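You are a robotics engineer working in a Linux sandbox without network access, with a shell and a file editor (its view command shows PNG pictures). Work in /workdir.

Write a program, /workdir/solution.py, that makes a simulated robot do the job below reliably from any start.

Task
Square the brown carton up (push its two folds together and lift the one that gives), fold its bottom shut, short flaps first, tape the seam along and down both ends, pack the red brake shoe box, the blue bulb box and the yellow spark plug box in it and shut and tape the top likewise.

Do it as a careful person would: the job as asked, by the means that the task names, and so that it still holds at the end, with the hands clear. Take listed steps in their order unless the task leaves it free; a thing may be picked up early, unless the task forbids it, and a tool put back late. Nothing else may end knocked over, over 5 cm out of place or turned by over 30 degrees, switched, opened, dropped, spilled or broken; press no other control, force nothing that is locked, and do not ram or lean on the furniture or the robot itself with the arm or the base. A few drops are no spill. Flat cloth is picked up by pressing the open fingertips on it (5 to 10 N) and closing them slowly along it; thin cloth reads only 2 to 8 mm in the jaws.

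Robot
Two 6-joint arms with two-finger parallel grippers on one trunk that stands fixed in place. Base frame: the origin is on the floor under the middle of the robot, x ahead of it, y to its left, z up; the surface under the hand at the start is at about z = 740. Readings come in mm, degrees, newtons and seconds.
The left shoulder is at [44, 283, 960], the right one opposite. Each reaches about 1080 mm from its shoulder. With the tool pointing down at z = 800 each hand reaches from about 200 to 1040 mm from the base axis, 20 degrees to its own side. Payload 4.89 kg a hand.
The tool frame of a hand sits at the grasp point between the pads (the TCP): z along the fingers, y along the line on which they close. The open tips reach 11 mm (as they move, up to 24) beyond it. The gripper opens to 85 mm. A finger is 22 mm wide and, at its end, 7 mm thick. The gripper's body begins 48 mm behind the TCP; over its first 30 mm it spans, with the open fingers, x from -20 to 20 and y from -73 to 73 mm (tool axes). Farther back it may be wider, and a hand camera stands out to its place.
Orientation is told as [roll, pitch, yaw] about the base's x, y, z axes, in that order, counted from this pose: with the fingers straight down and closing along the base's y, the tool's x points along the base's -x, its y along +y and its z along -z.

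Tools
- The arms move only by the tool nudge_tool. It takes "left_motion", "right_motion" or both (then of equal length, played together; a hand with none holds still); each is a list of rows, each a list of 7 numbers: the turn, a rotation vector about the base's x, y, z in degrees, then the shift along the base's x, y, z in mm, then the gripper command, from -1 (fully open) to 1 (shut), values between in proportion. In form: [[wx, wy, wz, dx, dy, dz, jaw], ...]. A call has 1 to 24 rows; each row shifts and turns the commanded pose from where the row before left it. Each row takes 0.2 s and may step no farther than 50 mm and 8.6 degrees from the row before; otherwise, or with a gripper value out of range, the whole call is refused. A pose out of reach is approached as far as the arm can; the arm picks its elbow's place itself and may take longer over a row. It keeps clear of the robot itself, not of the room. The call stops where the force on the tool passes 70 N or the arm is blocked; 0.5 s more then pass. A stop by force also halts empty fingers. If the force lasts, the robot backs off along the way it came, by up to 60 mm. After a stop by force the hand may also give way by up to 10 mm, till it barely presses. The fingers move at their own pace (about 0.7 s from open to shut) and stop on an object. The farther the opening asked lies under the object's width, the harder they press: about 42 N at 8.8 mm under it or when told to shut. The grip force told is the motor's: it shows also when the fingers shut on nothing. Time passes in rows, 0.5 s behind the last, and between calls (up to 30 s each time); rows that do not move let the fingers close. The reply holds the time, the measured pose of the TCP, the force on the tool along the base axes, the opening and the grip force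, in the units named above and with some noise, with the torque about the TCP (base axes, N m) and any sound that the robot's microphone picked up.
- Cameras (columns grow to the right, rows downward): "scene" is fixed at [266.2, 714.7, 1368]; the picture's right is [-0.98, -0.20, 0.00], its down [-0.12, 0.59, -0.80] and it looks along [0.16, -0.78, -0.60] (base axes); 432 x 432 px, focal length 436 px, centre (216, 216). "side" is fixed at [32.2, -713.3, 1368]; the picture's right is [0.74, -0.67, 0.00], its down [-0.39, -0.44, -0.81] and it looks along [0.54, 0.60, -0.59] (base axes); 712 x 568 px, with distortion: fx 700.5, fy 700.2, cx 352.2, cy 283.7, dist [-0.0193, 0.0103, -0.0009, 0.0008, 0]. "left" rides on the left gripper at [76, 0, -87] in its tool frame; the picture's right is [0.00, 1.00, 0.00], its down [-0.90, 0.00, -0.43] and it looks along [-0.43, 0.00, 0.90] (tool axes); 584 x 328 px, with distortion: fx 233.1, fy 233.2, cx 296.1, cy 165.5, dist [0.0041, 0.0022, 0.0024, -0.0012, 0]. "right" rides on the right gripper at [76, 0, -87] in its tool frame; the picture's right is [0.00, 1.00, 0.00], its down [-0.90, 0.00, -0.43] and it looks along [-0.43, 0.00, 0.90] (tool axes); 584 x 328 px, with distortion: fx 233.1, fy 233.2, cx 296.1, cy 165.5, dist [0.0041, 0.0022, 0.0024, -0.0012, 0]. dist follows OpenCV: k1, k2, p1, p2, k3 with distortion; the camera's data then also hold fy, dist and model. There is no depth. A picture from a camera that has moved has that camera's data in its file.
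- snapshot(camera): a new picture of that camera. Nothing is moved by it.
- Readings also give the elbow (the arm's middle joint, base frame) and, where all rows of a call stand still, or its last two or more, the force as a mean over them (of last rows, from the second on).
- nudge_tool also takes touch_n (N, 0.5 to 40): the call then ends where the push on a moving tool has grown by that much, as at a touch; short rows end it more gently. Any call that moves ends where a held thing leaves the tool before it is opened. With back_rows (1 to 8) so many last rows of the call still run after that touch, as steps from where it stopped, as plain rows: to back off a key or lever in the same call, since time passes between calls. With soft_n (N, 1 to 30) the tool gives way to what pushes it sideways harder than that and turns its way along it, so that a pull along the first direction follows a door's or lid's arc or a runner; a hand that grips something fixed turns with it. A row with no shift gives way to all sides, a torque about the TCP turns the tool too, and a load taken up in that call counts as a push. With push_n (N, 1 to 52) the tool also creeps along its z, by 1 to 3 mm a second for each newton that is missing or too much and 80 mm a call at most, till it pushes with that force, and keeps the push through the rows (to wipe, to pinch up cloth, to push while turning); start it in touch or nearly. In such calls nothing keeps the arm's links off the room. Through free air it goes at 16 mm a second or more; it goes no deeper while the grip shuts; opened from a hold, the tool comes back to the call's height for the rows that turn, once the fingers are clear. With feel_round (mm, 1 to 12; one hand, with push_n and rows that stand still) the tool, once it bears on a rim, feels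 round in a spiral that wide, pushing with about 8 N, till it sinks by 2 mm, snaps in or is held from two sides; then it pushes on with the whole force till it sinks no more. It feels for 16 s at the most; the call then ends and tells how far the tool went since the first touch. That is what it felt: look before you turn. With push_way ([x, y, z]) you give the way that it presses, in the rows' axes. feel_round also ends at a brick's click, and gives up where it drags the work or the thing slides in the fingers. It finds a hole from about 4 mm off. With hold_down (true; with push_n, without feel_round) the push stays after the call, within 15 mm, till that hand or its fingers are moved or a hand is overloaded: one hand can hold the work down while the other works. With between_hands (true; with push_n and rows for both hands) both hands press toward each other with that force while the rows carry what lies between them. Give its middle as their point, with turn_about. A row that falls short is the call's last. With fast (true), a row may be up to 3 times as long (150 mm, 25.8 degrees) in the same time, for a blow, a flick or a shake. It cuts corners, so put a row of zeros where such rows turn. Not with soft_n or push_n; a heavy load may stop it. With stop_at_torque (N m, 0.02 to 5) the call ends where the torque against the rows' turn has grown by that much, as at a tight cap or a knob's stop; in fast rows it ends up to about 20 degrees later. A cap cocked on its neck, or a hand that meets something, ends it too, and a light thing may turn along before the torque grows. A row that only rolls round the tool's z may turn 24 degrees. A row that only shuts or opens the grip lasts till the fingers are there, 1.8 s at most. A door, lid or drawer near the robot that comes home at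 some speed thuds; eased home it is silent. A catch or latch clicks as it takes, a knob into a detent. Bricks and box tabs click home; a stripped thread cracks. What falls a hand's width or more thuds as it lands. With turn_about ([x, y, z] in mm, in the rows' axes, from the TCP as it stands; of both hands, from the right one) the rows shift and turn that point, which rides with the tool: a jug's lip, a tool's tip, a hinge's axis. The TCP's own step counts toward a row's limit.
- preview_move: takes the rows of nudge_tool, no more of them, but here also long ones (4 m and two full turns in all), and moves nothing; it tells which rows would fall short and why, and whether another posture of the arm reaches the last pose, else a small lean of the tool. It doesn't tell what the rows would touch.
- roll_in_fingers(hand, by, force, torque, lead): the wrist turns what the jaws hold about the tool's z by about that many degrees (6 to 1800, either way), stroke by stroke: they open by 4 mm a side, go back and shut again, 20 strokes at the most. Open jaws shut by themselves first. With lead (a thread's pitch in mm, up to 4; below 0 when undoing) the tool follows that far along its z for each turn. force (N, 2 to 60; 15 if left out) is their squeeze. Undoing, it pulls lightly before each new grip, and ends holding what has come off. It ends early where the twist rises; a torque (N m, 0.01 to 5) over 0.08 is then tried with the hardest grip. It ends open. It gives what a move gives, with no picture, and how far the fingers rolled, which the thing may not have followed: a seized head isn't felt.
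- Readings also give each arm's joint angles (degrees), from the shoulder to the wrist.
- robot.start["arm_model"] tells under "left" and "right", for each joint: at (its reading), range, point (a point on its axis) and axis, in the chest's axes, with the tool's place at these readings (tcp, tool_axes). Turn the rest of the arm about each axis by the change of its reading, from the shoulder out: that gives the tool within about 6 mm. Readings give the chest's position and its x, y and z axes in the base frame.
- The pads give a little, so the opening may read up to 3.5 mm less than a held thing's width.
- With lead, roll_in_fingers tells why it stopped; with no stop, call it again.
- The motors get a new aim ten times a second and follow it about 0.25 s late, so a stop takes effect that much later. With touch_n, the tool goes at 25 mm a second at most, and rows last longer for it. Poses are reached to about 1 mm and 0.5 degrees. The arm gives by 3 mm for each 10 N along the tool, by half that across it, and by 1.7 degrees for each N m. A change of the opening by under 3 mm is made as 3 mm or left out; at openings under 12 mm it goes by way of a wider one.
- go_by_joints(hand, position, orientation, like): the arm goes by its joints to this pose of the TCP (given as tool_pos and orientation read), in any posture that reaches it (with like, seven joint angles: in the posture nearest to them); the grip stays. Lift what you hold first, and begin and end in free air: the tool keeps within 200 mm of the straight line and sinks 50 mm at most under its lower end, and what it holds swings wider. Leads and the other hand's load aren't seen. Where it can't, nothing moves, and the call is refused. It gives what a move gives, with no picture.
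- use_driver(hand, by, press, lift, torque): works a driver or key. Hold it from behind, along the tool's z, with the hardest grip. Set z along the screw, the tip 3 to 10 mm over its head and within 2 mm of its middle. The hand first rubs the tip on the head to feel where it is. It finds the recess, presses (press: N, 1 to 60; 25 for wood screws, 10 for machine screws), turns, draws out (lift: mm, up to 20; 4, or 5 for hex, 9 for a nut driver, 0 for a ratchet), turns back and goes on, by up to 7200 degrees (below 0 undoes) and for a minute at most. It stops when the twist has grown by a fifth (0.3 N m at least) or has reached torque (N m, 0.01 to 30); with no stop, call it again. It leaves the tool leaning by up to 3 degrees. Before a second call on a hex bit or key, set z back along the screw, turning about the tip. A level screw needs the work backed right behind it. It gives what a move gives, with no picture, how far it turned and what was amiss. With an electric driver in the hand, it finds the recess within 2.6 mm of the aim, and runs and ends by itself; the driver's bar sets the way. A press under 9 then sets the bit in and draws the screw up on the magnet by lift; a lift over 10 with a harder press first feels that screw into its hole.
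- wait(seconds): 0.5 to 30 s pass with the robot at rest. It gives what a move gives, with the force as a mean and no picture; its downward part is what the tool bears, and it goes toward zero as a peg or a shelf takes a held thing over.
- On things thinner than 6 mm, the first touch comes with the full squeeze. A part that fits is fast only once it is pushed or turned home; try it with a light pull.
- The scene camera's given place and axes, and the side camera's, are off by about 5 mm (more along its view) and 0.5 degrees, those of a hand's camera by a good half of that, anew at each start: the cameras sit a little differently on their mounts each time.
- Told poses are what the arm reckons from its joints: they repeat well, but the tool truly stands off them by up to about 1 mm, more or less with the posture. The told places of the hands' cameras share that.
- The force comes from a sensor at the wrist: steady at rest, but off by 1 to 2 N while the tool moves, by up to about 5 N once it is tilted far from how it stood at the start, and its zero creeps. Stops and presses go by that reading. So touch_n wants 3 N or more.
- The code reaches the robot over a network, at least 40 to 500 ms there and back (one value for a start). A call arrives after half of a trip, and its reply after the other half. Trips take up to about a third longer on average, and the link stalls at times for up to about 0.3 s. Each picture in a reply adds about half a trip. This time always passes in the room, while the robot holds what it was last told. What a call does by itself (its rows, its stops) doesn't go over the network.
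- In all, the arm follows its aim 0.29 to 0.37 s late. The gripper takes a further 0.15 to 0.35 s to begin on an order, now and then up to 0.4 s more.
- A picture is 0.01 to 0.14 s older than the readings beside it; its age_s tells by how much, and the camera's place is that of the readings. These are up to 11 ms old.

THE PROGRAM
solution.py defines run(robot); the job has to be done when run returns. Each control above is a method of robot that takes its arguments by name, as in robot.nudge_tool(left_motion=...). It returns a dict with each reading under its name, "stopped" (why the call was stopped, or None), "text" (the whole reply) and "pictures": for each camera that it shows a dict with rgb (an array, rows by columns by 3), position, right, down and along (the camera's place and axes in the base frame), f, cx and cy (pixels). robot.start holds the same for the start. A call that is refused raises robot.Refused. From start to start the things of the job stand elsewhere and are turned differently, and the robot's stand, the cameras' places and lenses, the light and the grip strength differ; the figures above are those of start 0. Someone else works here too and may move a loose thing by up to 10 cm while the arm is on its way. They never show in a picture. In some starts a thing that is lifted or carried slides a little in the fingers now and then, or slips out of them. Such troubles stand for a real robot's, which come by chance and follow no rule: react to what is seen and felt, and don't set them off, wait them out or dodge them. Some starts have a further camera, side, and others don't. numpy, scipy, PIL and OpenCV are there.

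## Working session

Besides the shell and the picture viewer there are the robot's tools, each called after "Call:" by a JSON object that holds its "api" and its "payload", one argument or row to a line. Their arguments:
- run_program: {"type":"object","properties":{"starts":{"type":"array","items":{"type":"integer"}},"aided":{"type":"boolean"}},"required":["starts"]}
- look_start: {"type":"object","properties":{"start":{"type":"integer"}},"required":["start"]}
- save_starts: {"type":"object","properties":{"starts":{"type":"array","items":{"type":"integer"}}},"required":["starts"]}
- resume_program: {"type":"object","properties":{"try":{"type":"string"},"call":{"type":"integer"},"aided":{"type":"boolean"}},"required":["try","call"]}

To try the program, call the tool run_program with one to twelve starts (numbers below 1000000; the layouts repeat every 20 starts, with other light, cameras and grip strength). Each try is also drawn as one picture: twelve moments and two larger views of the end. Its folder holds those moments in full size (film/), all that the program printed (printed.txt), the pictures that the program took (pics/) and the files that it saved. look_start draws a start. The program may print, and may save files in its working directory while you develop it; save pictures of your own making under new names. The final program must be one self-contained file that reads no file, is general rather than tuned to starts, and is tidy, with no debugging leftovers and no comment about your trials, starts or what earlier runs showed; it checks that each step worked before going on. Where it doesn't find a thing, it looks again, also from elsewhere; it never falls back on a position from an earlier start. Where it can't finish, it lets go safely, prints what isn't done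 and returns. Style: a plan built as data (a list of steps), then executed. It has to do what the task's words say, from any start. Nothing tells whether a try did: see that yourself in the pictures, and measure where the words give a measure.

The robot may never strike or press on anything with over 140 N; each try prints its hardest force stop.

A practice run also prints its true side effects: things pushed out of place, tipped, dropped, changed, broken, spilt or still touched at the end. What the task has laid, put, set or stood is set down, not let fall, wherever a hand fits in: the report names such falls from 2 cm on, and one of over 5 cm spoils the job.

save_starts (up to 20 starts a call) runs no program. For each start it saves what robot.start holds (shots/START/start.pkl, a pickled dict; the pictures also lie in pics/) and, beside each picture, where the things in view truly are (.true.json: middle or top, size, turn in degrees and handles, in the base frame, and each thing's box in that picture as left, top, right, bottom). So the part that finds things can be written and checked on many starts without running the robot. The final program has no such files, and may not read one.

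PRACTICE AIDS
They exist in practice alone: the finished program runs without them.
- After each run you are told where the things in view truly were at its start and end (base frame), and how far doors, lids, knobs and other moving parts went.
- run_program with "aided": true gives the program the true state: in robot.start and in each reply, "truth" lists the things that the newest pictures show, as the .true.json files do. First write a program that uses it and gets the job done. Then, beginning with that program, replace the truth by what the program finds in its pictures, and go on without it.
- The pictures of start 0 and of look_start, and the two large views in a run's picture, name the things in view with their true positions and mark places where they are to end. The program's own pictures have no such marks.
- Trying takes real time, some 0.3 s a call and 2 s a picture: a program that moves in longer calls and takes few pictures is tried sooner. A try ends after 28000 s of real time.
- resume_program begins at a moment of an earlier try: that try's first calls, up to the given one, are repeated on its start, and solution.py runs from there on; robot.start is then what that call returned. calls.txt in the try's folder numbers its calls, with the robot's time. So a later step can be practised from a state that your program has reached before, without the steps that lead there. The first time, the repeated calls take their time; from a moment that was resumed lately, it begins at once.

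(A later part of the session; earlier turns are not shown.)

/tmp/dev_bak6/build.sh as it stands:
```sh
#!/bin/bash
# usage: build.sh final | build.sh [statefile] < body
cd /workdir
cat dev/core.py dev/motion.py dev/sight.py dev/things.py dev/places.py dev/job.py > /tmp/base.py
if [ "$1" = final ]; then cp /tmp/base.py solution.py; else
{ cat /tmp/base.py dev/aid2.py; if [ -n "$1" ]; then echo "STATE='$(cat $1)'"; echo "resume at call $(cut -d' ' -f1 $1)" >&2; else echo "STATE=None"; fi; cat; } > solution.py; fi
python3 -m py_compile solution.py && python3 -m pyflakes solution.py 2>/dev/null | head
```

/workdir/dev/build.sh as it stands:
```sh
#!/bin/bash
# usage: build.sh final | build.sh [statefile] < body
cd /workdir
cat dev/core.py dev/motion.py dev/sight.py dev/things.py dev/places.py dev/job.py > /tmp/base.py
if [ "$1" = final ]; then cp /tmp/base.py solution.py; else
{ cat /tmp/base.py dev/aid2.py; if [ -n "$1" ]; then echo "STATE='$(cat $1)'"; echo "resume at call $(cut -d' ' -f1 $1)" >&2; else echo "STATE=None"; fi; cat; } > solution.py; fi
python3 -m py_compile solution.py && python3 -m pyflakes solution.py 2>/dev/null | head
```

```bash
cd /workdir; for n in 4 1 6 8; do echo == $n; sed -n '/== 1/,$p' runs/066_start$n/log.txt | cut -c1-170; done
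```

```text
== 4
[19 39s] == 1 square the carton up wall 71 {'nudge_tool': 41, 'snapshot': 22}
[19 39s] PUSH 1 lean 3 mode 0
[20 39s] q19 [337.0, -189.0, 742.0] -76.0 0 old 
[25 60s]   fit carton (3,-90,[0,0,0,0,0,0,0,0]) (339, -188, -77) q0.95 n12209 err [1.5, 0.6] -1.4
[30 70s]    OFF {'left': [14.3, 2.4], 'right': [15.5, 2.5]} {'left': [49.0, 30.0, 0.0, 115.0, 143.0, 91.0, -28.0], 'right': [-32.0, 12.0, 0.0, 149.0, 163.0, 92.0, -135.0]
[30 70s] squeeze [46.7, 47.9]
[32 77s] TROUBLE square () injected
[33 77s] t32 [477.0, -259.0, 742.0] -90.0 0  bw119 lw61 rw61 bbf0 lbf0 rbf0 fbf0 btf0 ltf0 rtf0 ftf0
[36 89s]   touch left 0.0 [0.3, 0.2, -0.4] 
[37 94s] heard thud
[37 94s]   touch right 0.0 [0.1, 1.2, 0.2] 
[43 103s]   fit carton (3,-90,[0,0,0,0,0,0,0,0]) (545, -200, -108) q0.91 n11776 err [0.7, -2.2] 1.4
[43 103s]   fit carton (15,-90,[0,0,0,0,0,0,0,0]) (546, -198, -109) q0.96 n13842 err [2.5, 0.4] 0.4
[43 103s]   fit carton (28,-90,[0,0,0,0,0,0,0,0]) (546, -198, -109) q0.96 n14571 err [2.2, -0.2] -0.2
[43 103s]   fit carton (41,-90,[0,0,0,0,0,0,0,0]) (547, -200, -109) q0.91 n12988 err [3.2, -2.0] -0.4
[43 103s]   fit carton (54,-90,[0,0,0,0,0,0,0,0]) (524, -254, -84) q0.61 n8168 err [-19.7, -56.5] 25.2
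[43 103s]   fit carton (67,-90,[0,0,0,0,0,0,0,0]) (497, -304, -15) q0.61 n10222 err [-47.1, -106.4] -85.6
[43 103s]   fit carton (90,-90,[0,0,0,0,0,0,0,0]) (498, -319, 161) q0.49 n9742 err [-20.4, -46.2] -89.6
[46 108s]   fit carton (28,-90,[0,0,0,0,0,0,0,0]) (547, -198, -110) q0.96 n19004 err [3.2, 0.2] -0.9
[46 108s]   fit carton (3,-90,[0,0,0,0,0,0,0,0]) (543, -197, -110) q0.94 n15790 err [-1.3, 1.4] -0.9
[46 108s]   fit carton (15,-90,[0,0,0,0,0,0,0,0]) (545, -197, -110) q0.96 n18203 err [0.8, 0.8] -0.6
[46 108s]   fit carton (41,-90,[0,0,0,0,0,0,0,0]) (551, -200, -109) q0.90 n16636 err [7.5, -2.2] -0.4
[46 108s]   fit carton (54,-90,[0,0,0,0,0,0,0,0]) (551, -215, -109) q0.83 n14150 err [7.4, -16.8] -0.3
[46 108s]   fit carton (67,-90,[0,0,0,0,0,0,0,0]) (497, -273, -20) q0.76 n14265 err [-47.4, -75.0] 88.6
[46 108s]   fit carton (90,-90,[0,0,0,0,0,0,0,0]) (538, -288, -113) q0.70 n13200 err [19.0, -15.8] -3.7
[46 108s] PUSH 2 lean 28 mode 0
[47 108s] q46 [544.0, -198.0, 742.0] -109.0 0  bw158 lw22 rw22 bbf0 lbf0 rbf1 fbf1 btf-1 ltf0 rtf1 ftf0
[53 124s]   fit carton (28,-90,[0,0,0,0,0,0,0,0]) (548, -197, -108) q0.95 n7880 err [3.7, 0.6] 1.2
[58 133s] squeeze [8.0, 9.5]
[70 167s]   fit carton (90,-90,[0,0,0,0,0,0,0,0]) (480, -262, 90) q0.94 n24264 err [1.5, -0.1] -0.1
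[70 167s]   fit carton (3,-90,[0,0,0,0,0,0,0,0]) (543, -236, -180) q0.92 n14496 err [64.6, 26.0] -89.9
[70 167s]   fit carton (15,-90,[0,0,0,0,0,0,0,0]) (556, -243, -179) q0.93 n15921 err [78.0, 19.5] -89.5
[70 167s]   fit carton (28,-90,[0,0,0,0,0,0,0,0]) (562, -249, -179) q0.93 n17481 err [83.9, 13.1] -88.7
[70 167s]   fit carton (41,-90,[0,0,0,0,0,0,0,0]) (558, -254, -178) q0.92 n18295 err [80.1, 8.3] -88.2
[70 167s]   fit carton (54,-90,[0,0,0,0,0,0,0,0]) (544, -263, -179) q0.91 n19677 err [65.8, -1.4] -88.6
[70 167s]   fit carton (67,-90,[0,0,0,0,0,0,0,0]) (521, -260, -179) q0.89 n20531 err [43.0, 2.5] -89.0
[71 167s] s1 [478.0, -262.0, 742.0] -90.0 0 old bw90 lw90 rw90 bbf0 lbf0 rbf1 fbf1 btf-1 ltf0 rtf1 ftf0
[71 167s] all done
== 1
[19 38s] == 1 square the carton up wall 67 {'nudge_tool': 41, 'snapshot': 19}
[19 38s] PUSH 1 lean 3 mode 1
[20 38s] q19 [333.0, -137.0, 742.0] -90.0 0  
[23 61s]   touch left 13.5 [-0.5, 0.2, 1.3] stopped in row 11 (left hand): the force on the tool changed
[31 77s]   fit carton (3,-90,[0,0,0,0,0,0,0,0]) (370, -138, -90) q0.97 n12082 err [1.1, 0.7] -0.5
[36 86s]    OFF {'left': [14.4, 2.4], 'right': [14.8, 2.4]} {'left': [40.0, 29.0, 0.0, 118.0, 145.0, 92.0, -50.0], 'right': [-27.0, 9.0, 0.0, 155.0, 165.0, 92.0, -117.0]}
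[36 86s] squeeze [49.5, 50.0]
[38 96s] TROUBLE square () injected
[39 96s] t38 [521.0, -260.0, 744.0] -90.0 1  bw96 lw84 rw84 bbf0 lbf0 rbf0 fbf0 btf0 ltf0 rtf0 ftf0
[42 108s]   touch left 0.0 [-1.0, -1.1, -0.8] 
[43 112s]   touch right 0.0 [0.4, -0.6, 1.0] 
[46 115s]   fit carton (3,-90,[0,0,0,0,0,0,0,0]) (518, -150, -89) q0.96 n15599 err [-0.9, 22.5] -0.0
[46 115s]   fit carton (15,-90,[0,0,0,0,0,0,0,0]) (519, -159, -89) q0.97 n17886 err [-0.5, 12.8] 0.3
[46 115s]   fit carton (28,-90,[0,0,0,0,0,0,0,0]) (518, -175, -89) q0.98 n21818 err [-0.9, -2.7] -0.1
[46 115s]   fit carton (41,-90,[0,0,0,0,0,0,0,0]) (525, -201, -88) q0.87 n19227 err [6.1, -29.3] 1.4
[46 115s]   fit carton (54,-90,[0,0,0,0,0,0,0,0]) (543, -233, -90) q0.77 n17761 err [23.9, -60.6] -0.8
[46 115s]   fit carton (67,-90,[0,0,0,0,0,0,0,0]) (549, -267, -89) q0.68 n15671 err [30.4, -95.0] -0.0
[46 115s]   fit carton (90,-90,[0,0,0,0,0,0,0,0]) (548, -304, -179) q0.60 n14099 err [28.0, -55.7] 89.8
[49 120s]   fit carton (28,-90,[0,0,0,0,0,0,0,0]) (518, -174, -89) q0.98 n24494 err [-0.7, -1.9] -0.2
[49 120s]   fit carton (3,-90,[0,0,0,0,0,0,0,0]) (506, -153, -94) q0.91 n17398 err [-12.9, 19.0] -5.0
[49 120s]   fit carton (15,-90,[0,0,0,0,0,0,0,0]) (514, -161, -92) q0.94 n20692 err [-5.3, 11.1] -3.2
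[49 120s]   fit carton (41,-90,[0,0,0,0,0,0,0,0]) (530, -200, -89) q0.89 n20889 err [10.8, -28.2] 0.1
[49 120s]   fit carton (54,-90,[0,0,0,0,0,0,0,0]) (543, -232, -90) q0.80 n19490 err [24.0, -60.2] -0.8
[49 120s]   fit carton (67,-90,[0,0,0,0,0,0,0,0]) (550, -319, 91) q0.76 n17796 err [31.4, -147.4] -0.2
[49 120s]   fit carton (90,-90,[0,0,0,0,0,0,0,0]) (547, -237, 180) q0.68 n15375 err [27.3, 11.4] 89.0
[49 120s] PUSH 2 lean 28 mode 1
[50 120s] q49 [519.0, -172.0, 742.0] -89.0 0  bw154 lw26 rw26 bbf0 lbf0 rbf0 fbf0 btf0 rtf0
[55 136s]   fit carton (28,-90,[0,0,0,0,0,0,0,0]) (518, -173, -89) q0.98 n10242 err [-1.4, -1.3] -0.1
[60 145s] squeeze [5.3, 4.2]
[72 179s]   fit carton (90,-90,[0,0,0,0,0,0,0,0]) (526, -262, -90) q0.94 n24129 err [-0.3, 0.5] 0.1
[72 179s]   fit carton (3,-90,[0,0,0,0,0,0,0,0]) (591, -248, -179) q0.90 n14106 err [63.6, 14.9] -89.5
[72 179s]   fit carton (15,-90,[0,0,0,0,0,0,0,0]) (604, -245, -179) q0.91 n15550 err [76.9, 18.4] -89.3
[72 179s]   fit carton (28,-90,[0,0,0,0,0,0,0,0]) (610, -249, -179) q0.92 n17012 err [82.5, 13.8] -88.7
[72 179s]   fit carton (41,-90,[0,0,0,0,0,0,0,0]) (606, -253, -178) q0.92 n17740 err [79.1, 9.5] -87.8
[72 179s]   fit carton (54,-90,[0,0,0,0,0,0,0,0]) (591, -263, -179) q0.90 n19013 err [63.5, -0.3] -89.2
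[72 179s]   fit carton (67,-90,[0,0,0,0,0,0,0,0]) (435, -267, 0) q0.85 n19095 err [-91.8, -4.3] -89.8
[73 179s] s1 [527.0, -263.0, 742.0] -90.0 0  bw90 lw90 rw90 bbf0 lbf0 rbf0 fbf0 btf0 ltf0 rtf0
[73 179s] all done
== 6
[20 41s] == 1 square the carton up wall 75 {'nudge_tool': 43, 'snapshot': 23}
[20 41s] PUSH 1 lean 3 mode 2
[21 41s] q20 [376.0, -216.0, 742.0] -28.0 0  
[26 68s]   fit carton (3,-90,[0,0,0,0,0,0,0,0]) (377, -215, -27) q0.91 n10579 err [1.4, 0.7] 1.4
[31 77s]    OFF {'left': [14.6, 1.9], 'right': [15.7, 2.5]} {'left': [58.0, 36.0, 0.0, 104.0, 139.0, 89.0, 30.0], 'right': [-6.0, 32.0, 0.0, 111.0, 145.0, 91.0, -159.0]} 
[31 77s] squeeze [41.5, 39.7]
[36 94s] TROUBLE square () injected
[37 94s] t36 [510.0, -242.0, 742.0] -77.0 0  bw80 lw100 rw100 bbf0 lbf0 rbf0 fbf0 btf0 ltf0 rtf0 ftf0
[41 100s]   touch left 0.0 [0.0, -1.9, -1.6] 
[42 103s]   touch right 0.0 [0.9, -1.3, -1.5] 
[45 108s]   fit carton (3,-90,[0,0,0,0,0,0,0,0]) (454, -284, 15) q0.89 n18015 err [-56.0, -42.0] -88.1
[45 108s]   fit carton (15,-90,[0,0,0,0,0,0,0,0]) (454, -284, 15) q0.85 n18311 err [-55.9, -41.9] -88.2
[45 108s]   fit carton (28,-90,[0,0,0,0,0,0,0,0]) (464, -144, -75) q0.94 n20799 err [-46.1, 97.9] 1.9
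[45 108s]   fit carton (41,-90,[0,0,0,0,0,0,0,0]) (485, -160, -75) q0.99 n25262 err [-24.7, 81.9] 2.1
[45 108s]   fit carton (54,-90,[0,0,0,0,0,0,0,0]) (498, -188, -75) q0.87 n21536 err [-11.9, 53.7] 1.9
[45 108s]   fit carton (67,-90,[0,0,0,0,0,0,0,0]) (450, -285, 14) q0.82 n20725 err [-60.5, -43.4] -89.2
[45 108s]   fit carton (90,-90,[0,0,0,0,0,0,0,0]) (526, -265, 13) q0.70 n18937 err [25.5, -42.5] -89.5
[48 113s]   fit carton (41,-90,[0,0,0,0,0,0,0,0]) (485, -161, -75) q0.99 n24577 err [-25.2, 81.5] 2.0
[48 113s]   fit carton (3,-90,[0,0,0,0,0,0,0,0]) (453, -284, 15) q0.90 n17539 err [-57.3, -42.2] -88.0
[48 113s]   fit carton (15,-90,[0,0,0,0,0,0,0,0]) (451, -285, 15) q0.87 n17871 err [-58.6, -42.8] -88.1
[48 113s]   fit carton (28,-90,[0,0,0,0,0,0,0,0]) (467, -144, -76) q0.93 n20184 err [-43.0, 98.5] 0.8
[48 113s]   fit carton (54,-90,[0,0,0,0,0,0,0,0]) (498, -188, -75) q0.87 n20651 err [-12.3, 53.6] 2.3
[48 113s]   fit carton (67,-90,[0,0,0,0,0,0,0,0]) (451, -285, 14) q0.82 n19281 err [-59.0, -43.1] -89.1
[48 113s]   fit carton (90,-90,[0,0,0,0,0,0,0,0]) (526, -265, 13) q0.71 n17708 err [25.7, -42.3] -89.8
[48 113s] PUSH 2 lean 41 mode 2
[49 113s] q48 [484.0, -159.0, 742.0] -75.0 0  bw140 lw40 rw40 bbf0 lbf0 rbf0 fbf0 btf0 ltf0 rtf0 ftf0
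[54 132s]   fit carton (41,-90,[0,0,0,0,0,0,0,0]) (484, -164, -75) q0.98 n7252 err [-0.3, -4.9] 0.3
[59 142s] squeeze [0.6, 0.5]
[71 176s]   fit carton (90,-90,[0,0,0,0,0,0,0,0]) (521, -233, 103) q0.96 n24476 err [0.3, 0.4] -0.6
[71 176s]   fit carton (3,-90,[0,0,0,0,0,0,0,0]) (415, -243, 13) q0.90 n14876 err [-105.1, -9.4] 89.0
[71 176s]   fit carton (15,-90,[0,0,0,0,0,0,0,0]) (596, -200, -167) q0.91 n16670 err [75.7, 33.6] 88.9
[71 176s]   fit carton (28,-90,[0,0,0,0,0,0,0,0]) (601, -201, -165) q0.93 n18139 err [80.8, 33.3] -89.5
[71 176s]   fit carton (41,-90,[0,0,0,0,0,0,0,0]) (597, -207, -165) q0.92 n18490 err [77.2, 26.6] -89.4
[71 176s]   fit carton (54,-90,[0,0,0,0,0,0,0,0]) (584, -218, -166) q0.91 n18332 err [64.0, 16.4] -89.6
[71 176s]   fit carton (67,-90,[0,0,0,0,0,0,0,0]) (563, -228, -166) q0.90 n18391 err [43.0, 5.8] -89.8
[72 176s] s1 [520.0, -234.0, 742.0] -76.0 0  bw90 lw90 rw90 bbf0 lbf0 rbf0 fbf0 btf0 ltf0 rtf0
[72 176s] all done
== 8
[20 38s] == 1 square the carton up wall 72 {'nudge_tool': 41, 'snapshot': 21}
[20 38s] PUSH 1 lean 3 mode 3
[21 38s] q20 [419.0, -169.0, 742.0] -88.0 0 old 
[26 62s]   fit carton (3,-90,[0,0,0,0,0,0,0,0]) (423, -172, -88) q0.88 n10625 err [4.5, -3.0] 0.1
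[31 71s]    OFF {'left': [14.2, 2.3], 'right': [14.8, 2.1]} {'left': [40.0, 34.0, 0.0, 108.0, 140.0, 92.0, -48.0], 'right': [-28.0, 15.0, 0.0, 144.0, 160.0, 92.0, -120.0]
[31 71s] squeeze [48.3, 47.1]
[37 90s] TROUBLE square () injected
[38 90s] t37 [555.0, -257.0, 742.0] -86.0 0  bw68 lw112 rw112 bbf0 lbf0 rbf0 fbf0 btf0 ltf0 rtf0 ftf0
[40 92s]   touch left 0.0 [-0.3, -2.1, 0.7] 
[41 96s]   touch right 0.0 [0.4, -0.2, -1.2] 
[44 100s]   fit carton (3,-90,[0,0,0,0,0,0,0,0]) (531, -147, -83) q0.89 n17370 err [-14.3, 44.6] 0.3
[44 100s]   fit carton (15,-90,[0,0,0,0,0,0,0,0]) (533, -148, -83) q0.90 n18484 err [-11.8, 44.0] 0.2
[44 100s]   fit carton (28,-90,[0,0,0,0,0,0,0,0]) (534, -157, -82) q0.92 n19906 err [-10.8, 34.6] 0.9
[44 100s]   fit carton (41,-90,[0,0,0,0,0,0,0,0]) (536, -175, -82) q0.95 n21784 err [-8.8, 17.4] 1.5
[44 100s]   fit carton (54,-90,[0,0,0,0,0,0,0,0]) (543, -197, -82) q0.99 n25997 err [-1.6, -5.2] 0.7
[44 100s]   fit carton (67,-90,[0,0,0,0,0,0,0,0]) (549, -229, -82) q0.89 n21918 err [4.5, -36.7] 1.3
[44 100s]   fit carton (90,-90,[0,0,0,0,0,0,0,0]) (547, -279, -172) q0.78 n20444 err [-5.4, -34.3] -88.6
[47 104s]   fit carton (54,-90,[0,0,0,0,0,0,0,0]) (542, -198, -82) q0.97 n29980 err [-2.7, -5.8] 1.2
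[47 104s]   fit carton (3,-90,[0,0,0,0,0,0,0,0]) (651, -289, -172) q0.98 n19271 err [105.8, -96.5] -88.8
[47 104s]   fit carton (15,-90,[0,0,0,0,0,0,0,0]) (661, -284, -173) q0.98 n20805 err [115.6, -92.0] -89.7
[47 104s]   fit carton (28,-90,[0,0,0,0,0,0,0,0]) (479, -304, 9) q0.98 n22608 err [-65.7, -112.1] -88.4
[47 104s]   fit carton (41,-90,[0,0,0,0,0,0,0,0]) (526, -176, -82) q0.94 n25328 err [-19.1, 15.7] 1.4
[47 104s]   fit carton (67,-90,[0,0,0,0,0,0,0,0]) (555, -228, -82) q0.89 n25679 err [9.6, -36.0] 1.5
[47 104s]   fit carton (90,-90,[0,0,0,0,0,0,0,0]) (562, -277, 9) q0.79 n24245 err [9.6, -32.0] -88.4
[47 104s] PUSH 2 lean 54 mode 3
[48 104s] q47 [545.0, -192.0, 742.0] -83.0 0  bw128 lw52 rw52 bbf0 lbf0 rbf0 fbf0 btf0 ltf0 rtf0 ftf0
[55 122s]   fit carton (54,-90,[0,0,0,0,0,0,0,0]) (546, -194, -82) q0.95 n8873 err [1.1, -2.5] 1.2
[60 130s] squeeze [0.5, 0.1]
[72 160s]   fit carton (90,-90,[0,0,0,0,0,0,0,0]) (561, -256, 94) q0.96 n25176 err [-0.5, 1.5] -0.3
[72 160s]   fit carton (3,-90,[0,0,0,0,0,0,0,0]) (447, -237, 3) q0.91 n14282 err [-114.2, 22.0] 89.3
[72 160s]   fit carton (15,-90,[0,0,0,0,0,0,0,0]) (447, -245, 3) q0.91 n15519 err [-113.7, 13.8] 89.2
[72 160s]   fit carton (28,-90,[0,0,0,0,0,0,0,0]) (642, -238, -175) q0.92 n17192 err [80.6, 21.1] -88.7
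[72 160s]   fit carton (41,-90,[0,0,0,0,0,0,0,0]) (637, -243, -174) q0.91 n18059 err [76.2, 16.5] -87.8
[72 160s]   fit carton (54,-90,[0,0,0,0,0,0,0,0]) (624, -255, -176) q0.90 n19305 err [63.5, 4.4] -89.7
[72 160s]   fit carton (67,-90,[0,0,0,0,0,0,0,0]) (601, -255, -176) q0.89 n20731 err [40.3, 4.2] -89.9
[75 164s]   fit carton (90,-90,[0,0,0,0,0,0,0,0]) (561, -256, 94) q0.96 n24989 err [-0.6, 1.7] -0.3
[75 164s]   fit carton (3,-90,[0,0,0,0,0,0,0,0]) (621, -234, -176) q0.91 n14472 err [60.1, 25.1] 89.9
[75 164s]   fit carton (15,-90,[0,0,0,0,0,0,0,0]) (636, -237, -175) q0.91 n15816 err [74.6, 22.2] -89.2
[75 164s]   fit carton (28,-90,[0,0,0,0,0,0,0,0]) (642, -239, -174) q0.91 n17093 err [81.0, 19.7] -88.4
[75 164s]   fit carton (41,-90,[0,0,0,0,0,0,0,0]) (638, -247, -175) q0.90 n17800 err [76.7, 12.3] -88.8
[75 164s]   fit carton (54,-90,[0,0,0,0,0,0,0,0]) (624, -256, -176) q0.89 n19117 err [63.0, 3.2] -89.5
[75 164s]   fit carton (67,-90,[0,0,0,0,0,0,0,0]) (470, -265, 3) q0.86 n19830 err [-91.1, -5.8] 88.5
[76 164s] s1 [561.0, -259.0, 742.0] -86.0 0  bw89 lw91 rw91 bbf0 lbf0 rbf0 fbf0 btf0 ltf0 rtf0
[76 164s] all done
```

```bash
cd /workdir; cat dev/core.py dev/sight.py
```

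```text
import itertools

import cv2
import numpy as np
from scipy import ndimage, optimize, stats
from scipy.spatial.transform import Rotation

X, Y, Z = np.eye(3)
HANDS = ('left', 'right')
OTHER = {'left': 'right', 'right': 'left'}
TABLE = 740.0


# ---------------------------------------------------------------- geometry

def vec(*v):
    return np.array(v, float)


def unit(v):
    v = np.asarray(v, float)
    return v / np.linalg.norm(v, axis=-1, keepdims=True)


def sind(a):
    return np.sin(np.radians(a))


def cosd(a):
    return np.cos(np.radians(a))


def wrap(a, mid=0.0, period=360.0):
    return (a - mid + period / 2) % period - period / 2 + mid


def heading(a):
    return vec(cosd(a), sind(a), 0)


def cross(a, b):
    return a[..., [1, 2, 0]] * b[..., [2, 0, 1]] - a[..., [2, 0, 1]] * b[..., [1, 2, 0]]


def rot(axis, degrees):
    x, y, z = unit(axis)
    K = np.array([[0, -z, y], [z, 0, -x], [-y, x, 0]])
    return np.eye(3) + sind(degrees) * K + (1 - cosd(degrees)) * K @ K


def pose(p=(0, 0, 0), R=np.eye(3)):
    T = np.eye(4)
    T[:3, :3], T[:3, 3] = R, p
    return T


def flat_pose(x, y, yaw, z=TABLE):
    """A level pose, or an array of them."""
    T = np.tile(np.eye(4), np.shape(yaw) + (1, 1))
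    T[..., 0, 0] = T[..., 1, 1] = cosd(yaw)
    T[..., 1, 0], T[..., 0, 1] = sind(yaw), -sind(yaw)
    T[..., 0, 3], T[..., 1, 3], T[..., 2, 3] = x, y, z
    return T


def aim(p, z, x):
    """The pose at p with its z along z and its x as near as can be to x."""
    z = unit(z)
    x = unit(x - z * (x @ z))
    return pose(p, np.column_stack([x, cross(z, x), z]))


def shifted(T, d):
    return pose(T[:3, 3] + d, T[:3, :3])


def place(T, points):
    """Points given in the frame T (or in each of an array of frames), in the outer frame."""
    points = np.asarray(points, float)
    return points @ np.swapaxes(T[..., :3, :3], -1, -2) + (T[..., None, :3, 3] if T.ndim > 2 else T[:3, 3])


def inv(T):
    return np.linalg.inv(T)


def turn_between(A, B):
    return Rotation.from_matrix(B[:3, :3] @ A[:3, :3].T).as_rotvec(degrees=True)


def blend(A, B, t):
    R = Rotation.from_rotvec(turn_between(A, B) * t, degrees=True).as_matrix()
    return pose(A[:3, 3] + (B[:3, 3] - A[:3, 3]) * t, R @ A[:3, :3])


def apart(A, B):
    """Distance in mm and angle in degrees between two poses."""
    return np.linalg.norm(A[:3, 3] - B[:3, 3]), np.linalg.norm(turn_between(A, B))


def yaw_of(T):
    return np.degrees(np.arctan2(T[..., 1, 0], T[..., 0, 0]))


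def slide(A, B, t):
    """The level pose a fraction t of the way from A to B, which may be arrays of poses."""
    x, y = np.moveaxis((A + t * (B - A))[..., :2, 3], -1, 0)
    return flat_pose(x, y, yaw_of(A) + t * wrap(yaw_of(B) - yaw_of(A)))


# ---------------------------------------------------------------- the arms

SHOULDER = vec(60, -420, 960)
UPPER_ARM, FOREARM, SIDE_STEP, WRIST, HAND = 425.0, 392.0, 134.0, 100.0, 242.0
JOINT_RANGE = np.array([[-160, 160], [-88, 105], [14, 161], [-60, 266], [16, 150], [-170, 170]], float)
MIRROR = np.diag([1.0, -1.0, 1.0, 1.0])


def joints_for(hand, T):
    """Joint angles (elbow up) for an array of tool poses; nan where out of reach."""
    T = MIRROR @ T @ MIRROR if hand == 'left' else np.asarray(T)
    x, z = T[..., :3, 0], T[..., :3, 2]
    w = T[..., :3, 3] - HAND * z - SHOULDER
    with np.errstate(invalid='ignore', divide='ignore'):
        q1 = np.arctan2(w[..., 1], w[..., 0]) - np.arcsin(SIDE_STEP / np.hypot(w[..., 0], w[..., 1]))
        out = np.stack([np.cos(q1), np.sin(q1), 0 * q1], -1)
        side = cross(Z, out)
        q5 = np.arccos((z * side).sum(-1))
        d = unit(cross(z, side))
        far, high = ((w - WRIST * d) * out).sum(-1), (w - WRIST * d)[..., 2]
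        q3 = np.arccos((far ** 2 + high ** 2 - UPPER_ARM ** 2 - FOREARM ** 2) / (2 * UPPER_ARM * FOREARM))
        q2 = np.arctan2(far, high) - np.arctan2(FOREARM * np.sin(q3), UPPER_ARM + FOREARM * np.cos(q3))
        q4 = q2 + q3 + np.arctan2(d[..., 2], (d * out).sum(-1))
        q6 = np.arctan2((cross(x, d) * z).sum(-1), -(d * x).sum(-1))
    return wrap(np.degrees(np.stack([q1, q2, q3, q4, q5, q6], -1)), JOINT_RANGE.mean(1))


def skeleton(hand, q):
    """The tool poses and the link spheres (centres, radii) for an array of joint angles."""
    q1, q2, q3, q4, q5, q6 = np.radians(q).T[:, :, None]
    out = np.cos(q1) * X + np.sin(q1) * Y
    side = cross(Z, out)
    elbow = SHOULDER + UPPER_ARM * (np.sin(q2) * out + np.cos(q2) * Z)
    wrist = elbow + FOREARM * (np.sin(q2 + q3) * out + np.cos(q2 + q3) * Z)
    d = np.cos(q2 + q3 - q4) * out - np.sin(q2 + q3 - q4) * Z
    z = np.cos(q5) * side + np.sin(q5) * cross(side, d)
    x = -np.cos(q6) * d - np.sin(q6) * cross(z, d)
    knee = wrist + SIDE_STEP * side
    hub = knee + WRIST * d
    T = np.tile(np.eye(4), (len(q), 1, 1))
    T[:, :3] = np.stack([x, cross(z, x), z, hub + HAND * z], -1)
    foot = SHOULDER + 0 * out
    links = [(foot - 100 * Z, foot + 20 * Z, 66, 2), (foot + 138 * side, elbow + 138 * side, 62, 7),
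             (elbow + 175 * side + (foot - elbow) / 28, elbow, 72, 1),
             (elbow + 70 * side, elbow + 20 * side, 60, 2), (elbow + 7 * side, wrist + 7 * side, 46, 8),
             (wrist - 8 * side, knee, 43, 4), (knee - 18 * d, hub, 43, 3), (hub - 16 * z, hub + 135 * z, 43, 5)]
    centres = np.stack([a + (b - a) * t for a, b, _, n in links for t in np.linspace(0, 1, n)], 1)
    radii = np.concatenate([[r] * n for _, _, r, n in links])
    if hand == 'left':
        return MIRROR @ T @ MIRROR, centres * vec(1, -1, 1), radii
    return T, centres, radii


def tip_length(width):
    """How far the fingertips reach beyond the TCP at an opening."""
    return np.sqrt(56.8 ** 2 - (width / 2 - 5.44) ** 2) - 32.2


def hand_spheres(width):
    """Rows of x, y, z, radius in the tool frame: palm, camera, cable box, knuckles and fingers."""
    tip = tip_length(width)
    side = [(24, -82, 22), (45 + width / 9, -74, 20), (width / 2 + 17, tip - 52, 18),
            (width / 2 + 5, tip - 28, 11), (width / 2 + 4, tip - 9, 9)]
    return np.array([(0, 0, -68, 22), (86, 0, -98, 20), (54, 0, -114, 15), (-42, 0, -101, 25)]
                    + [(0, s * y, z, r) for y, z, r in side for s in (-1, 1)], float)


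class Block:
    """A box-shaped obstacle: the pose of its middle and its half sizes."""

    def __init__(self, T, half):
        self.T, self.half = T, np.asarray(half, float)

    def distance(self, points):
        d = np.abs((points - self.T[:3, 3]) @ self.T[:3, :3]) - self.half
        return np.linalg.norm(np.maximum(d, 0), axis=-1) + np.minimum(d.max(-1), 0)


TRUNK = {'plate': Block(pose((25, 0, 700)), (140, 572, 97)),
         'mast': Block(pose((-87, 0, 1150)), (32, 32, 360)),
         'head': Block(pose((-40, 0, 1520)), (60, 125, 60))}


def arm_spheres(hand, q, extra):
    """Link spheres followed by the spheres `extra`, which ride on the tool."""
    T, centres, radii = skeleton(hand, q)
    return np.concatenate([centres, place(T, extra[:, :3])], 1), np.concatenate([radii, extra[:, 3]])


def gap(a, b):
    """The least gap between two sets of spheres, for each moment."""
    squares = (a[0] ** 2).sum(-1)[:, :, None] + (b[0] ** 2).sum(-1)[:, None] - 2 * a[0] @ b[0].transpose(0, 2, 1)
    return (np.sqrt(np.abs(squares)) - a[1][:, None] - b[1]).min((1, 2))


def clearances(hand, q, extra, blocks):
    """For each row of joint angles, the room in mm to each block, to the arm itself and to the joints' stops."""
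    centres, radii = arm_spheres(hand, q, extra)
    room = {name: (b.distance(centres[:, 3:]) - radii[3:]).min(1) for name, b in {**TRUNK, **blocks}.items()}

    def part(first, last=None):
        return centres[:, first:last], radii[first:last]

    room['itself'] = np.minimum(gap(part(0, 8), part(20)), gap(part(10, 20), part(30))) + 12
    room['upper arm'] = gap(part(0, 8), part(30, 46)) - 22
    room['joints'] = 8 * np.minimum(q - JOINT_RANGE[:, 0], JOINT_RANGE[:, 1] - q).min(1)
    room['reach'] = (UPPER_ARM + FOREARM) * (cosd(JOINT_RANGE[2, 0] / 2) - cosd(q[:, 2] / 2))
    return {name: np.nan_to_num(r, nan=-999.0) for name, r in room.items()}


def least_room(tasks, blocks):
    """`tasks` gives for one hand or both an array of poses [choice, moment] and the spheres that ride on the
    tool. Returns the least clearance of each choice; the joints have to get from each moment to the next."""
    rooms, bodies = [], []
    for hand, (poses, extra) in tasks.items():
        q = np.unwrap(joints_for(hand, poses), period=360, axis=-2).reshape(-1, 6)
        rooms += clearances(hand, q, extra, blocks).values()
        bodies.append(arm_spheres(hand, q, extra))
    if len(bodies) == 2:
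        rooms.append(np.nan_to_num(gap(*bodies), nan=-999.0))
    return np.min(rooms, 0).reshape(poses.shape[:-2]).min(-1)


# ---------------------------------------------------------------- seeing

# Hues as (log red/green, log blue/green), counted from the table's own hue in the same camera.
HUES = {'table': (0, 0), 'card': (0.41, -0.17), 'wood': (0.31, -0.04), 'tape': (0.62, -0.5), 'red': (1.0, 0.09),
        'blue': (-0.1, 0.5), 'yellow': (0.36, -0.7), 'grey': (0.22, 0.15)}
# What a pixel of each hue counts for inside the outline of a part; hues that are not named count against it.
PAINTS = {'card': {'card': 1, 'tape': 1, 'wood': 0, 'grey': 0},
          'open card': {'card': 1, 'tape': 1, 'wood': -0.3, 'grey': -0.5, 'red': 0, 'blue': 0, 'yellow': 0},
          'paper': {'white': 1, 'card': 0.3, 'wood': 0.3, 'tape': 0.3, 'grey': -0.2},
          'handle': {'red': 1, 'grey': 0}, 'metal': {'grey': 0.7, 'white': 0.7, 'wood': 0, 'table': -0.5},
          'roll': {'tape': 1, 'card': 0.2, 'red': 0.2, 'grey': 0},
          **{hue: {hue: 1, 'white': 0.7, 'grey': 0.2, 'tape': 0, 'card': -0.4, 'wood': -0.7}
             for hue in ('red', 'blue', 'yellow')},
          **{'not ' + hue: {**dict.fromkeys([*HUES, 'white'], 0), hue: -1} for hue in ('red', 'blue', 'yellow')}}


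def cuboid(xs, ys, zs):
    return np.array([(x, y, z) for x in xs for y in ys for z in zs], float)


def centred(size):
    return cuboid(*np.outer(size, (-0.5, 0.5)))


def drum(x, y, radius, zs):
    return np.array([(x + radius * cosd(a), y + radius * sind(a), z) for a in range(0, 360, 15) for z in zs])


def fill(canvas, pixels, value):
    hull = cv2.convexHull(np.clip(pixels * 16, -1e5, 1e5).round().astype(np.int32))
    cv2.fillConvexPoly(canvas, hull, value, shift=4)


def hand_parts(width):
    """The palm and the fingers as the hand's own camera sees them, in the tool frame."""
    y, z = width / 2, tip_length(width)
    finger = np.vstack([cuboid((-11, 11), (y, y + 8), (z + 2,)), cuboid((-11, 11), (y, y + 14), (z - 40,))])
    knuckle = np.vstack([cuboid((-11, 15), (y, y + 27), (z - 44,)), cuboid((-11, 15), (10, 64), (-70,))])
    palm = cuboid((-20, 20), (-40, 40), (-70, -52))
    return [palm] + [part * (1, s, 1) for part in (finger, knuckle) for s in (-1, 1)]


def log_colours(rgb):
    red, green, blue = np.log(cv2.GaussianBlur(rgb.astype(np.float32), (0, 0), 0.6) + 6).transpose(2, 0, 1)
    return np.dstack([red - green, blue - green, green])


def table_colour(rgb):
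    colours = log_colours(rgb).reshape(-1, 3)
    colours = colours[colours[:, 2] > np.percentile(colours[:, 2], 25)]
    return np.median(colours[colours[:, 0] <= np.percentile(colours[:, 0], 35)], 0)


class Picture:
    """One picture, with each pixel sorted into a hue. `mount` corrects the camera's told pose."""

    def __init__(self, data, table, mount):
        self.told = pose(data['position'], np.column_stack([data['right'], data['down'], data['along']]))
        self.mount = mount
        self.K = vec((data['f'], 0, data['cx'] - 0.5), (0, data.get('fy', data['f']), data['cy'] - 0.5), (0, 0, 1))
        self.size = data['rgb'].shape[1::-1]
        maps = cv2.initUndistortRectifyMap(self.K, vec(*data.get('dist', [0] * 5)), None, self.K, self.size, cv2.CV_32F)
        self.rgb = cv2.remap(np.ascontiguousarray(data['rgb']), *maps, cv2.INTER_CUBIC, borderMode=cv2.BORDER_REPLICATE)
        colours = log_colours(self.rgb) - table
        self.blueness, self.light = colours[..., 1], colours[..., 2]
        far = np.array([np.hypot(colours[..., 0] - a, colours[..., 1] - b) for a, b in HUES.values()])
        share = np.exp((far.min(0) - far) / 0.025)
        self.hues = dict(zip(HUES, np.float32(share / share.sum(0))))
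        pale = self.light + np.clip(3 * (HUES['wood'][0] - colours[..., 0]), 0, 0.3)
        white = np.float32(np.clip((pale - 0.36) / 0.15, 0, 1))
        self.hues['white'] = white * (self.hues['grey'] + self.hues['wood'])
        self.hues.update({hue: self.hues[hue] * (1 - white) for hue in ('grey', 'wood')})
        self.weights, self.clear = {}, np.ones(self.size[::-1], np.float32)
        for points in data['hidden']:
            fill(self.clear, self.project(points), 0)

    def project(self, points):
        T = self.told @ self.mount
        p = (points - T[:3, 3]) @ T[:3, :3] @ self.K.T
        return p[..., :2] / np.maximum(p[..., 2:], 8)

    def rays(self, pixels):
        T = self.told @ self.mount
        return T[:3, 3], unit(np.column_stack([pixels, np.ones(len(pixels))]) @ inv(self.K).T @ T[:3, :3].T)

    def on_ray(self, pixel, depth):
        return place(self.told @ self.mount, np.multiply.outer(depth, inv(self.K) @ vec(*pixel, 1)))

    def on_level(self, pixels, z):
        """Where the rays through these pixels meet the height z."""
        eye, rays = self.rays(pixels)
        return eye + rays * (z - eye[2]) / np.minimum(rays[:, 2:], -0.05)

    def sample(self, image, points, outside=0.0):
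        uv = self.project(points)
        return ndimage.map_coordinates(image, [uv[..., 1], uv[..., 0]], order=1, cval=outside)

    def weight(self, paint):
        """Three layers: the pixels' weights with the edges stressed, their plain weights, and which are in view."""
        if paint not in self.weights:
            weight = sum(PAINTS[paint].get(hue, -1) * share for hue, share in self.hues.items())
            weight = cv2.morphologyEx(weight, cv2.MORPH_CLOSE, np.ones((5, 5), np.uint8)) * self.clear
            around, share = (cv2.GaussianBlur(layer, (0, 0), 12) for layer in (weight, self.clear))
            self.weights[paint] = np.dstack([weight - 0.8 * around * self.clear / (share + 1e-3), weight, self.clear])
        return self.weights[paint]

    def match(self, parts):
        """The layers of the weights, summed over the pixels that the painted convex parts would cover."""
        outlines = [self.project(points) for _, points in parts]
        corners = np.vstack(outlines)
        low, high = np.clip([corners.min(0), corners.max(0) + 2], 0, self.size).astype(int)
        if (high <= low).any():
            return np.zeros(3)
        paints = list(dict(parts))
        canvas = np.zeros((high - low)[::-1], np.uint8)
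        for (paint, _), outline in zip(parts, outlines):
            fill(canvas, outline - low, paints.index(paint) + 1)
        sums = np.zeros(3)
        for i, paint in enumerate(paints):
            mask = np.uint8(canvas == i + 1)
            mean = cv2.mean(self.weight(paint)[low[1]:high[1], low[0]:high[0]], mask)[:3]
            sums += vec(1, 1, not paint.startswith('not ')) * mean * cv2.countNonZero(mask)
        return sums

    def patches(self, hue, z, least, most):
        """Flat poses, lengthwise, of the patches of a hue whose area at the height z is within limits."""
        mask = cv2.morphologyEx(np.uint8(self.hues[hue] > 0.5), cv2.MORPH_OPEN, np.ones((3, 3), np.uint8))
        found = []
        for outline in cv2.findContours(mask, cv2.RETR_EXTERNAL, cv2.CHAIN_APPROX_SIMPLE)[0]:
            points = self.on_level(outline[:, 0], z)[:, :2].astype(np.float32)
            if least < cv2.contourArea(points) < most:
                (x, y), (w, h), angle = cv2.minAreaRect(points)
                found.append(flat_pose(x, y, angle + 90 * (h > w)))
        return found


def moved(T, parts):
    return [(paint, place(T, points)) for paint, points in parts]


def agreement(pictures, parts):
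    """The score of the parts in all pictures, and the mean weight of the pixels under them."""
    score, total, count = sum(p.match(parts) for p in pictures)
    return score, total / max(count, 150)


def climb(score, steps, rounds=(1, 0.25)):
    """The numbers, starting from zeros, that make `score` greatest."""
    best = np.zeros(len(steps))
    for scale in rounds:
        simplex = best + np.vstack([0 * best, np.diag(steps) * scale])
        best = optimize.minimize(lambda p: -score(p), best, method='Nelder-Mead',
                                 options={'initial_simplex': simplex, 'xatol': scale, 'fatol': np.inf}).x
    return best


def fit(pictures, parts, seeds, reach=25.0):
    """The pose, slid and turned from one of the seeds, where the parts match the pictures best; and its agreement."""
    def refine(T, rounds):
        def at(p):
            return T @ flat_pose(*p, z=0)
        return at(climb(lambda p: agreement(pictures, moved(at(p), parts))[0], (reach, reach, 8), rounds))

    def best_of(poses, n):
        return sorted(poses, key=lambda T: -agreement(pictures, moved(T, parts))[0])[:n]

    if not seeds:
        return None, 0.0, 0.0
    T = refine(best_of([refine(T, (1,)) for T in best_of(seeds, 4)], 1)[0], (0.3, 0.1))
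    return T, *agreement(pictures, moved(T, parts))


def spun(seeds, step):
    return [T @ pose(R=rot(Z, a)) for T in seeds for a in np.arange(0, 360, step)]


def calibrate(pictures, mounts):
    """Correct the cameras' mounts so that the rays to the same spots in different pictures meet."""
    sift, matcher = cv2.SIFT_create(1200, contrastThreshold=0.012, enable_precise_upscale=True), cv2.BFMatcher()
    spots = [sift.detectAndCompute(cv2.cvtColor(p.rgb, cv2.COLOR_RGB2GRAY), None) for p in pictures]

    def meeting(a, on_a, b, on_b):
        (eye_a, ray_a), (eye_b, ray_b) = a.rays(on_a), b.rays(on_b)
        normal = cross(ray_a, ray_b)
        spread = np.linalg.norm(normal, axis=1) + 1e-9
        far = (cross(eye_b - eye_a, ray_b) * normal).sum(1) / spread ** 2
        return normal @ (eye_b - eye_a) / spread / far * a.K[0, 0], eye_a[2] + far * ray_a[:, 2], spread

    pairs = []
    for (a, (at_a, of_a)), (b, (at_b, of_b)) in itertools.combinations(zip(pictures, spots), 2):
        good = [m for m, n in matcher.knnMatch(of_a, of_b, k=2) if m.distance < 0.75 * n.distance]
        on_a = np.reshape([at_a[m.queryIdx].pt for m in good], (-1, 2))
        on_b = np.reshape([at_b[m.trainIdx].pt for m in good], (-1, 2))
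        miss, height, spread = meeting(a, on_a, b, on_b)
        keep = (np.abs(miss) < 10) & (height > TABLE - 40) & (height < TABLE + 280) & (spread > 0.15)
        pairs.append((a, on_a[keep], b, on_b[keep]))

    def misses(p):
        for mount, q in zip(mounts, p.reshape(-1, 6)):
            mount[:] = pose(q[:3], Rotation.from_rotvec(q[3:] / 10, degrees=True).as_matrix())
        return np.concatenate([meeting(*pair)[0] for pair in pairs] + [p / 8])

    rough = optimize.least_squares(misses, np.zeros(6 * len(mounts)), loss='soft_l1', f_scale=0.4).x
    misses(optimize.least_squares(misses, rough, loss='cauchy', f_scale=0.6).x)


def view(eye, target, side):
    """The tool pose that shows a target clear of the fingers, with the camera at `eye` and on the hand's `side`."""
    return aim(eye, np.subtract(target, eye), side) @ inv(pose((76, 0, -87), rot(Y, -10)))
```

```bash
cd /workdir; cat dev/places.py; dev/build.sh final; awk 'length>120{print FILENAME": "FNR}' solution.py; python3 -m pyflakes solution.py; python3 - <<'E'
import re,ast,collections
s=open('/workdir/solution.py').read()
t=ast.parse(s)
names=set()
for n in ast.walk(t):
    if isinstance(n,(ast.FunctionDef,ast.ClassDef)): names.add(n.name)
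for n in t.body:
    if isinstance(n,ast.Assign):
        for x in ast.walk(n.targets[0]):
            if isinstance(x,ast.Name): names.add(x.id)
c=collections.Counter(re.findall(r'\w+',s))
print([n for n in names if c[n]<2])
E
```

```text
# ---------------------------------------------------------------- choosing where to work

ENOUGH = 40.0
# Standing on its open flaps, the carton turns a little as the long flaps are pressed shut.
SWAY = pose(R=rot(Z, 3))
BOTTOM_SHUT = np.repeat((90, 0), 4).reshape(2, 2, 2)


def by_hand(hands, poses):
    """The poses of each of two hands, from an array of poses whose last index is the hand."""
    return dict(zip(hands, np.moveaxis(np.array(poses), -3, 0)))


def pair_room(poses, hands, widths, blocks):
    """The least clearance of each choice in an array of poses [choice, moment, hand]."""
    return least_room({h: (poses[:, :, i], hand_spheres(w)) for i, (h, w) in enumerate(zip(hands, widths))}, blocks)


def best_place(ground, ys, yaws, tests, cost):
    """The place on the table with the most room under all tests, less its cost; and that score.

    Each test sees only the places still in the race, and the best few are tried again more finely."""
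    choices = flat_pose(*cuboid(ground.front + np.arange(110, 340, 18), ys, yaws).T)
    for _ in range(2):
        room = np.full(len(choices), ENOUGH)
        for test in tests:
            keep = room >= min(np.sort(room)[-160:][0], 0)
            choices = choices[keep]
            batches = np.array_split(choices, len(choices) // 60 + 1)
            room = np.minimum(room[keep], np.concatenate([test(batch) for batch in batches]))
        scores = room - cost(choices)
        best = choices[np.argsort(-scores)[:4]]
        choices = (best[:, None] @ flat_pose(*cuboid((-7, 0, 7), (-7, 0, 7), (-3, 0, 3)).T, z=0)).reshape(-1, 4, 4)
    return best[0], scores.max()


def beside_fold(T, ground):
    """Where the hand that is to squeeze a fold at the pose T comes down, and its room to the fold and other things."""
    spots = cuboid(np.arange(6, 23, 2), np.arange(-40, 41, 10), (0,))
    poses = T @ np.array([pose(spot + OVERLAP * X) for spot in spots])
    room = ground.beside(place(poses, cuboid((-11, 11), (-38, -25, 25, 38), (0,)))).min(1) - 8
    room = np.minimum(room, spots[:, 0])
    best = np.argmax(room - np.abs(spots[:, 1]) / 20)
    return poses[best], room[best]


def lifting_place(carton, goal, angle):
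    """The carton slides from where it lies to its goal while it is lifted."""
    return slide(carton.place, goal, np.interp(angle, (carton.lean + 12, min(carton.lean + 57, 88)), (0, 1)))


def lifting_hands(carton, goal, angles, mirrored):
    places = np.stack([lifting_place(carton, goal, a) for a in angles], -3)
    return places[..., None, :, :] @ np.array([squaring_hands(a, mirrored) for a in angles])


def dragging_place(flat, mirrored, ground):
    """A place near by at which the hands get at both folds of the flat carton; None if they do where it lies."""
    def room(at):
        poses = at @ squaring_hands(FLAT, mirrored)
        arms = pair_room(poses[None, None], HANDS[::-1] if mirrored else HANDS, (60, 50), {})[0]
        return min(arms - 14, *(beside_fold(T, ground)[1] for T in poses))

    def worth(d):
        way = np.array([shifted(flat, t * d) for t in (0.25, 0.5, 0.75, 1)])
        outline = cuboid(np.linspace(-121, 121 + SHORT, 14), np.linspace(-134, 134, 10), (0,))
        return min(room(way[-1]), ground.room_for(way, outline).min(), 15) - np.linalg.norm(d) / 20

    steps = np.arange(-100, 101, 20)
    return None if room(flat) > 2 else shifted(flat, max(cuboid(steps, steps, (0,)), key=worth))


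def carrying_hands(start, goal, roll, quarter, tilt, folds, fractions):
    """Hand poses [moment, hand] that carry the clamped carton just over the table and roll it by `quarter`."""
    hands = [clamp_hands(middle_height(roll + quarter * t, folds) + 15, tilt + quarter * t, -8) for t in fractions]
    return np.stack([slide(start, goal, t) for t in fractions], -3)[..., None, :, :] @ np.array(hands)


def carrying_room(start, goal, roll, quarter, tilt, folds, blocks):
    """Clearance for carrying the carton to each of the goals, and for the hands' ways in and out."""
    path = carrying_hands(start, goal, roll, quarter, tilt, folds, np.linspace(0, 1, 5))
    come, go = (F[:, None, None] @ clamp_hover(middle_height(roll + q, folds), tilt + q)
                for F, q in ((start + 0 * goal, 0), (goal, quarter)))
    return pair_room(np.concatenate([come, path, go], 1), HANDS, (70, 70), blocks)


def clamp_hover(height, tilt):
    return backed(clamp_hands(height, tilt, 38), 30)


def squaring_place(carton, ground, blocks):
    """Where to square and turn the carton; whether the left hand lifts it."""
    def leaning_carton(choices):
        rooms = []
        for angle in (28, 38, 48, 60, 90, 137):
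            section = [(u, 0) for u in np.linspace(-124, 124, 7)]
            section += [(u + d * cosd(angle), d * sind(angle)) for u in (-124, 124) for d in (45, 90, 130, 170)]
            points = place(lifting_place(carton, choices, angle),
                           [(u, v, z) for u, z in section for v in np.linspace(-136, 136, 5)])
            rooms.append(np.min([blocks[name].distance(points) for name in blocks if name != 'table'], (0, 2)))
        return np.min(rooms, 0) + 15

    def turning(choices):
        level = choices @ pose(R=rot(Z, 180 * mirrored))
        return np.max([np.minimum(*[carrying_room(level, level, roll, -90, tilt, BOTTOM_SHUT, blocks)
                                    for roll in (180, 90)]) for tilt in (30, 45)], 0)

    def lifting(choices):
        hands, high = HANDS[::-1] if mirrored else HANDS, {n: b for n, b in blocks.items() if n != 'table'}
        both = pair_room(lifting_hands(carton, choices, (30, 42, 54, 70, 94), mirrored), hands, (60, 50), high)
        alone = lifting_hands(carton, choices, (115, 137), mirrored)[:, :, 1]
        return np.minimum(both + 10, least_room({hands[1]: (alone, hand_spheres(50))}, high))

    def cost(choices):
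        turn = np.abs(wrap(yaw_of(choices) - yaw_of(carton.place)))
        return 0.02 * np.linalg.norm(choices[:, :2, 3] - carton.place[:2, 3], axis=1) + 0.06 * turn

    outline = cuboid((-124, 0, 134), (-136, 0, 136), (0,))
    tests = [lambda choices: ground.room_for(choices, outline), leaning_carton, turning, lifting]
    found = []
    for mirrored in (False, True):
        yaws = np.arange(-90, -55, 10) + 180 * mirrored
        if np.abs(wrap(yaws - yaw_of(carton.place))).min() < 100:
            found.append((*best_place(ground, np.arange(-340, 20, 18), yaws, tests, cost), mirrored))
    goal, _, mirrored = max(found, key=lambda f: f[1])
    return goal, mirrored


def folding_room(places, end, kind, hands, blocks):
    moments = [pose(60 * Z) @ flap_hands(kind, 0, 20)] + [flap_hands(kind, a) for a in (0, PUSHED_TO[end, kind])]
    if (end, kind) == (TOP, LONG_FLAPS):
        moments += [(flap_hands(kind, COVERING)[0], keeping_hand(up)) for up in (-10, 125)]
    return pair_room((places @ pose(RIM_HEIGHT[end] * Z))[:, None, None] @ np.array(moments), hands, (50, 50), blocks)


def folding_hands(at, end, kind, blocks):
    """Which hand takes which of two facing flaps."""
    return max((HANDS, HANDS[::-1]), key=lambda hands: folding_room(at[None], end, kind, hands, blocks))


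def taping_room(places, end, blocks):
    def free(stop):
        return gun_at(*stop) @ GUN_HOLD

    def on(run, i):
        return free((*run[i], run[3]))

    first, second = holding_hand(*FIRST_HOLD)[0], holding_hand(*SECOND_HOLD)[0]
    stops = [GUN_ARRIVES, (-AT_END - 16, -56, FIRST_END[3]), *ROUND_FIRST_EDGE]
    moments = [(first, T) for T in (*map(free, stops), on(FIRST_END, 1))]
    moments += [(shifted(first, 25 * Z), free((FIRST_HOLD_UNTIL, ON_SEAM, SEAM[3]))),
                (shifted(second, 50 * Z), free((SECOND_HOLD_FROM, ON_SEAM, SEAM[3])))]
    moments += [(second, T) for T in (on(SEAM, 1), on(SECOND_END, 0), on(SECOND_END, 1), *map(free, GUN_LEAVES))]
    poses = by_hand(HANDS, (places @ pose(RIM_HEIGHT[end] * Z))[:, None, None] @ np.array(moments))
    with_gun = np.vstack([hand_spheres(HANDLE_WIDTH), riding(GUN_SPHERES, GUN_HOLD)])
    return least_room({'left': (poses['left'], hand_spheres(WIDE)), 'right': (poses['right'], with_gun)}, blocks)


def packing_hands(hue, size, way):
    """Tool poses over the carton's place: above it, inside its flaps, over the box's spot, and on it."""
    down = packed_pose(hue, size, way) @ box_grip(hue, size)
    inside = pose((0.6 * down[0, 3], -22 * down[1, 0], down[2, 3] + 48), packed_level(hue, way))
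    return np.array([shifted(inside, 160 * Z), inside, shifted(down, 42 * Z), down])


def packed_level(hue, way):
    return (flat_pose(0, 0, yaw_of(packed_pose(hue, BOX_SIZES[hue], way))) @ pose(R=DOWN))[:3, :3]


def packing_room(places, way, blocks):
    moments = np.array([packing_hands(hue, size, way)[[0, 3]] for hue, size in BOX_SIZES.items()])
    high = {name: b for name, b in blocks.items() if name != 'table'}
    return least_room({'left': (places[:, None, None] @ moments, hand_spheres(56))}, high).min(1)


def closing_tests(ground, blocks):
    """Tests of the room that the carton leaves, at a place, for folding, taping and packing."""
    def folding(choices):
        return np.min([np.max([folding_room(choices, end, kind, hands, blocks) for hands in (HANDS, HANDS[::-1])], 0)
                       for end in (BOTTOM, TOP) for kind in (SHORT_FLAPS, LONG_FLAPS)], 0)

    return [lambda c: ground.room_for(c, FOOTPRINT), lambda c: taping_room(c @ SWAY, BOTTOM, blocks),
            lambda c: taping_room(c, TOP, blocks), folding,
            lambda c: np.max([packing_room(c, way, blocks) for way in range(4)], 0)]


def closing_place(turning, ground, blocks):
    """Where the carton is to stand for folding, taping and packing."""
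    def carrying(choices):
        return np.max([carrying_room(turning, choices, 0, 0, t, BOTTOM_SHUT, blocks) for t in (-45, -30, 0, 15)], 0)

    def cost(choices):
        way = np.linalg.norm(choices[:, :2, 3] - turning[:2, 3], axis=1)
        return 0.01 * way + 0.15 * ground.overhang(choices, FOOTPRINT) + 0.2 * np.abs(yaw_of(choices) + 126)

    return best_place(ground, np.arange(-330, -40, 18), np.arange(-164, -105, 7),
                      closing_tests(ground, blocks) + [carrying], cost)[0]
[]
python3.13: No module named pyflakes
```

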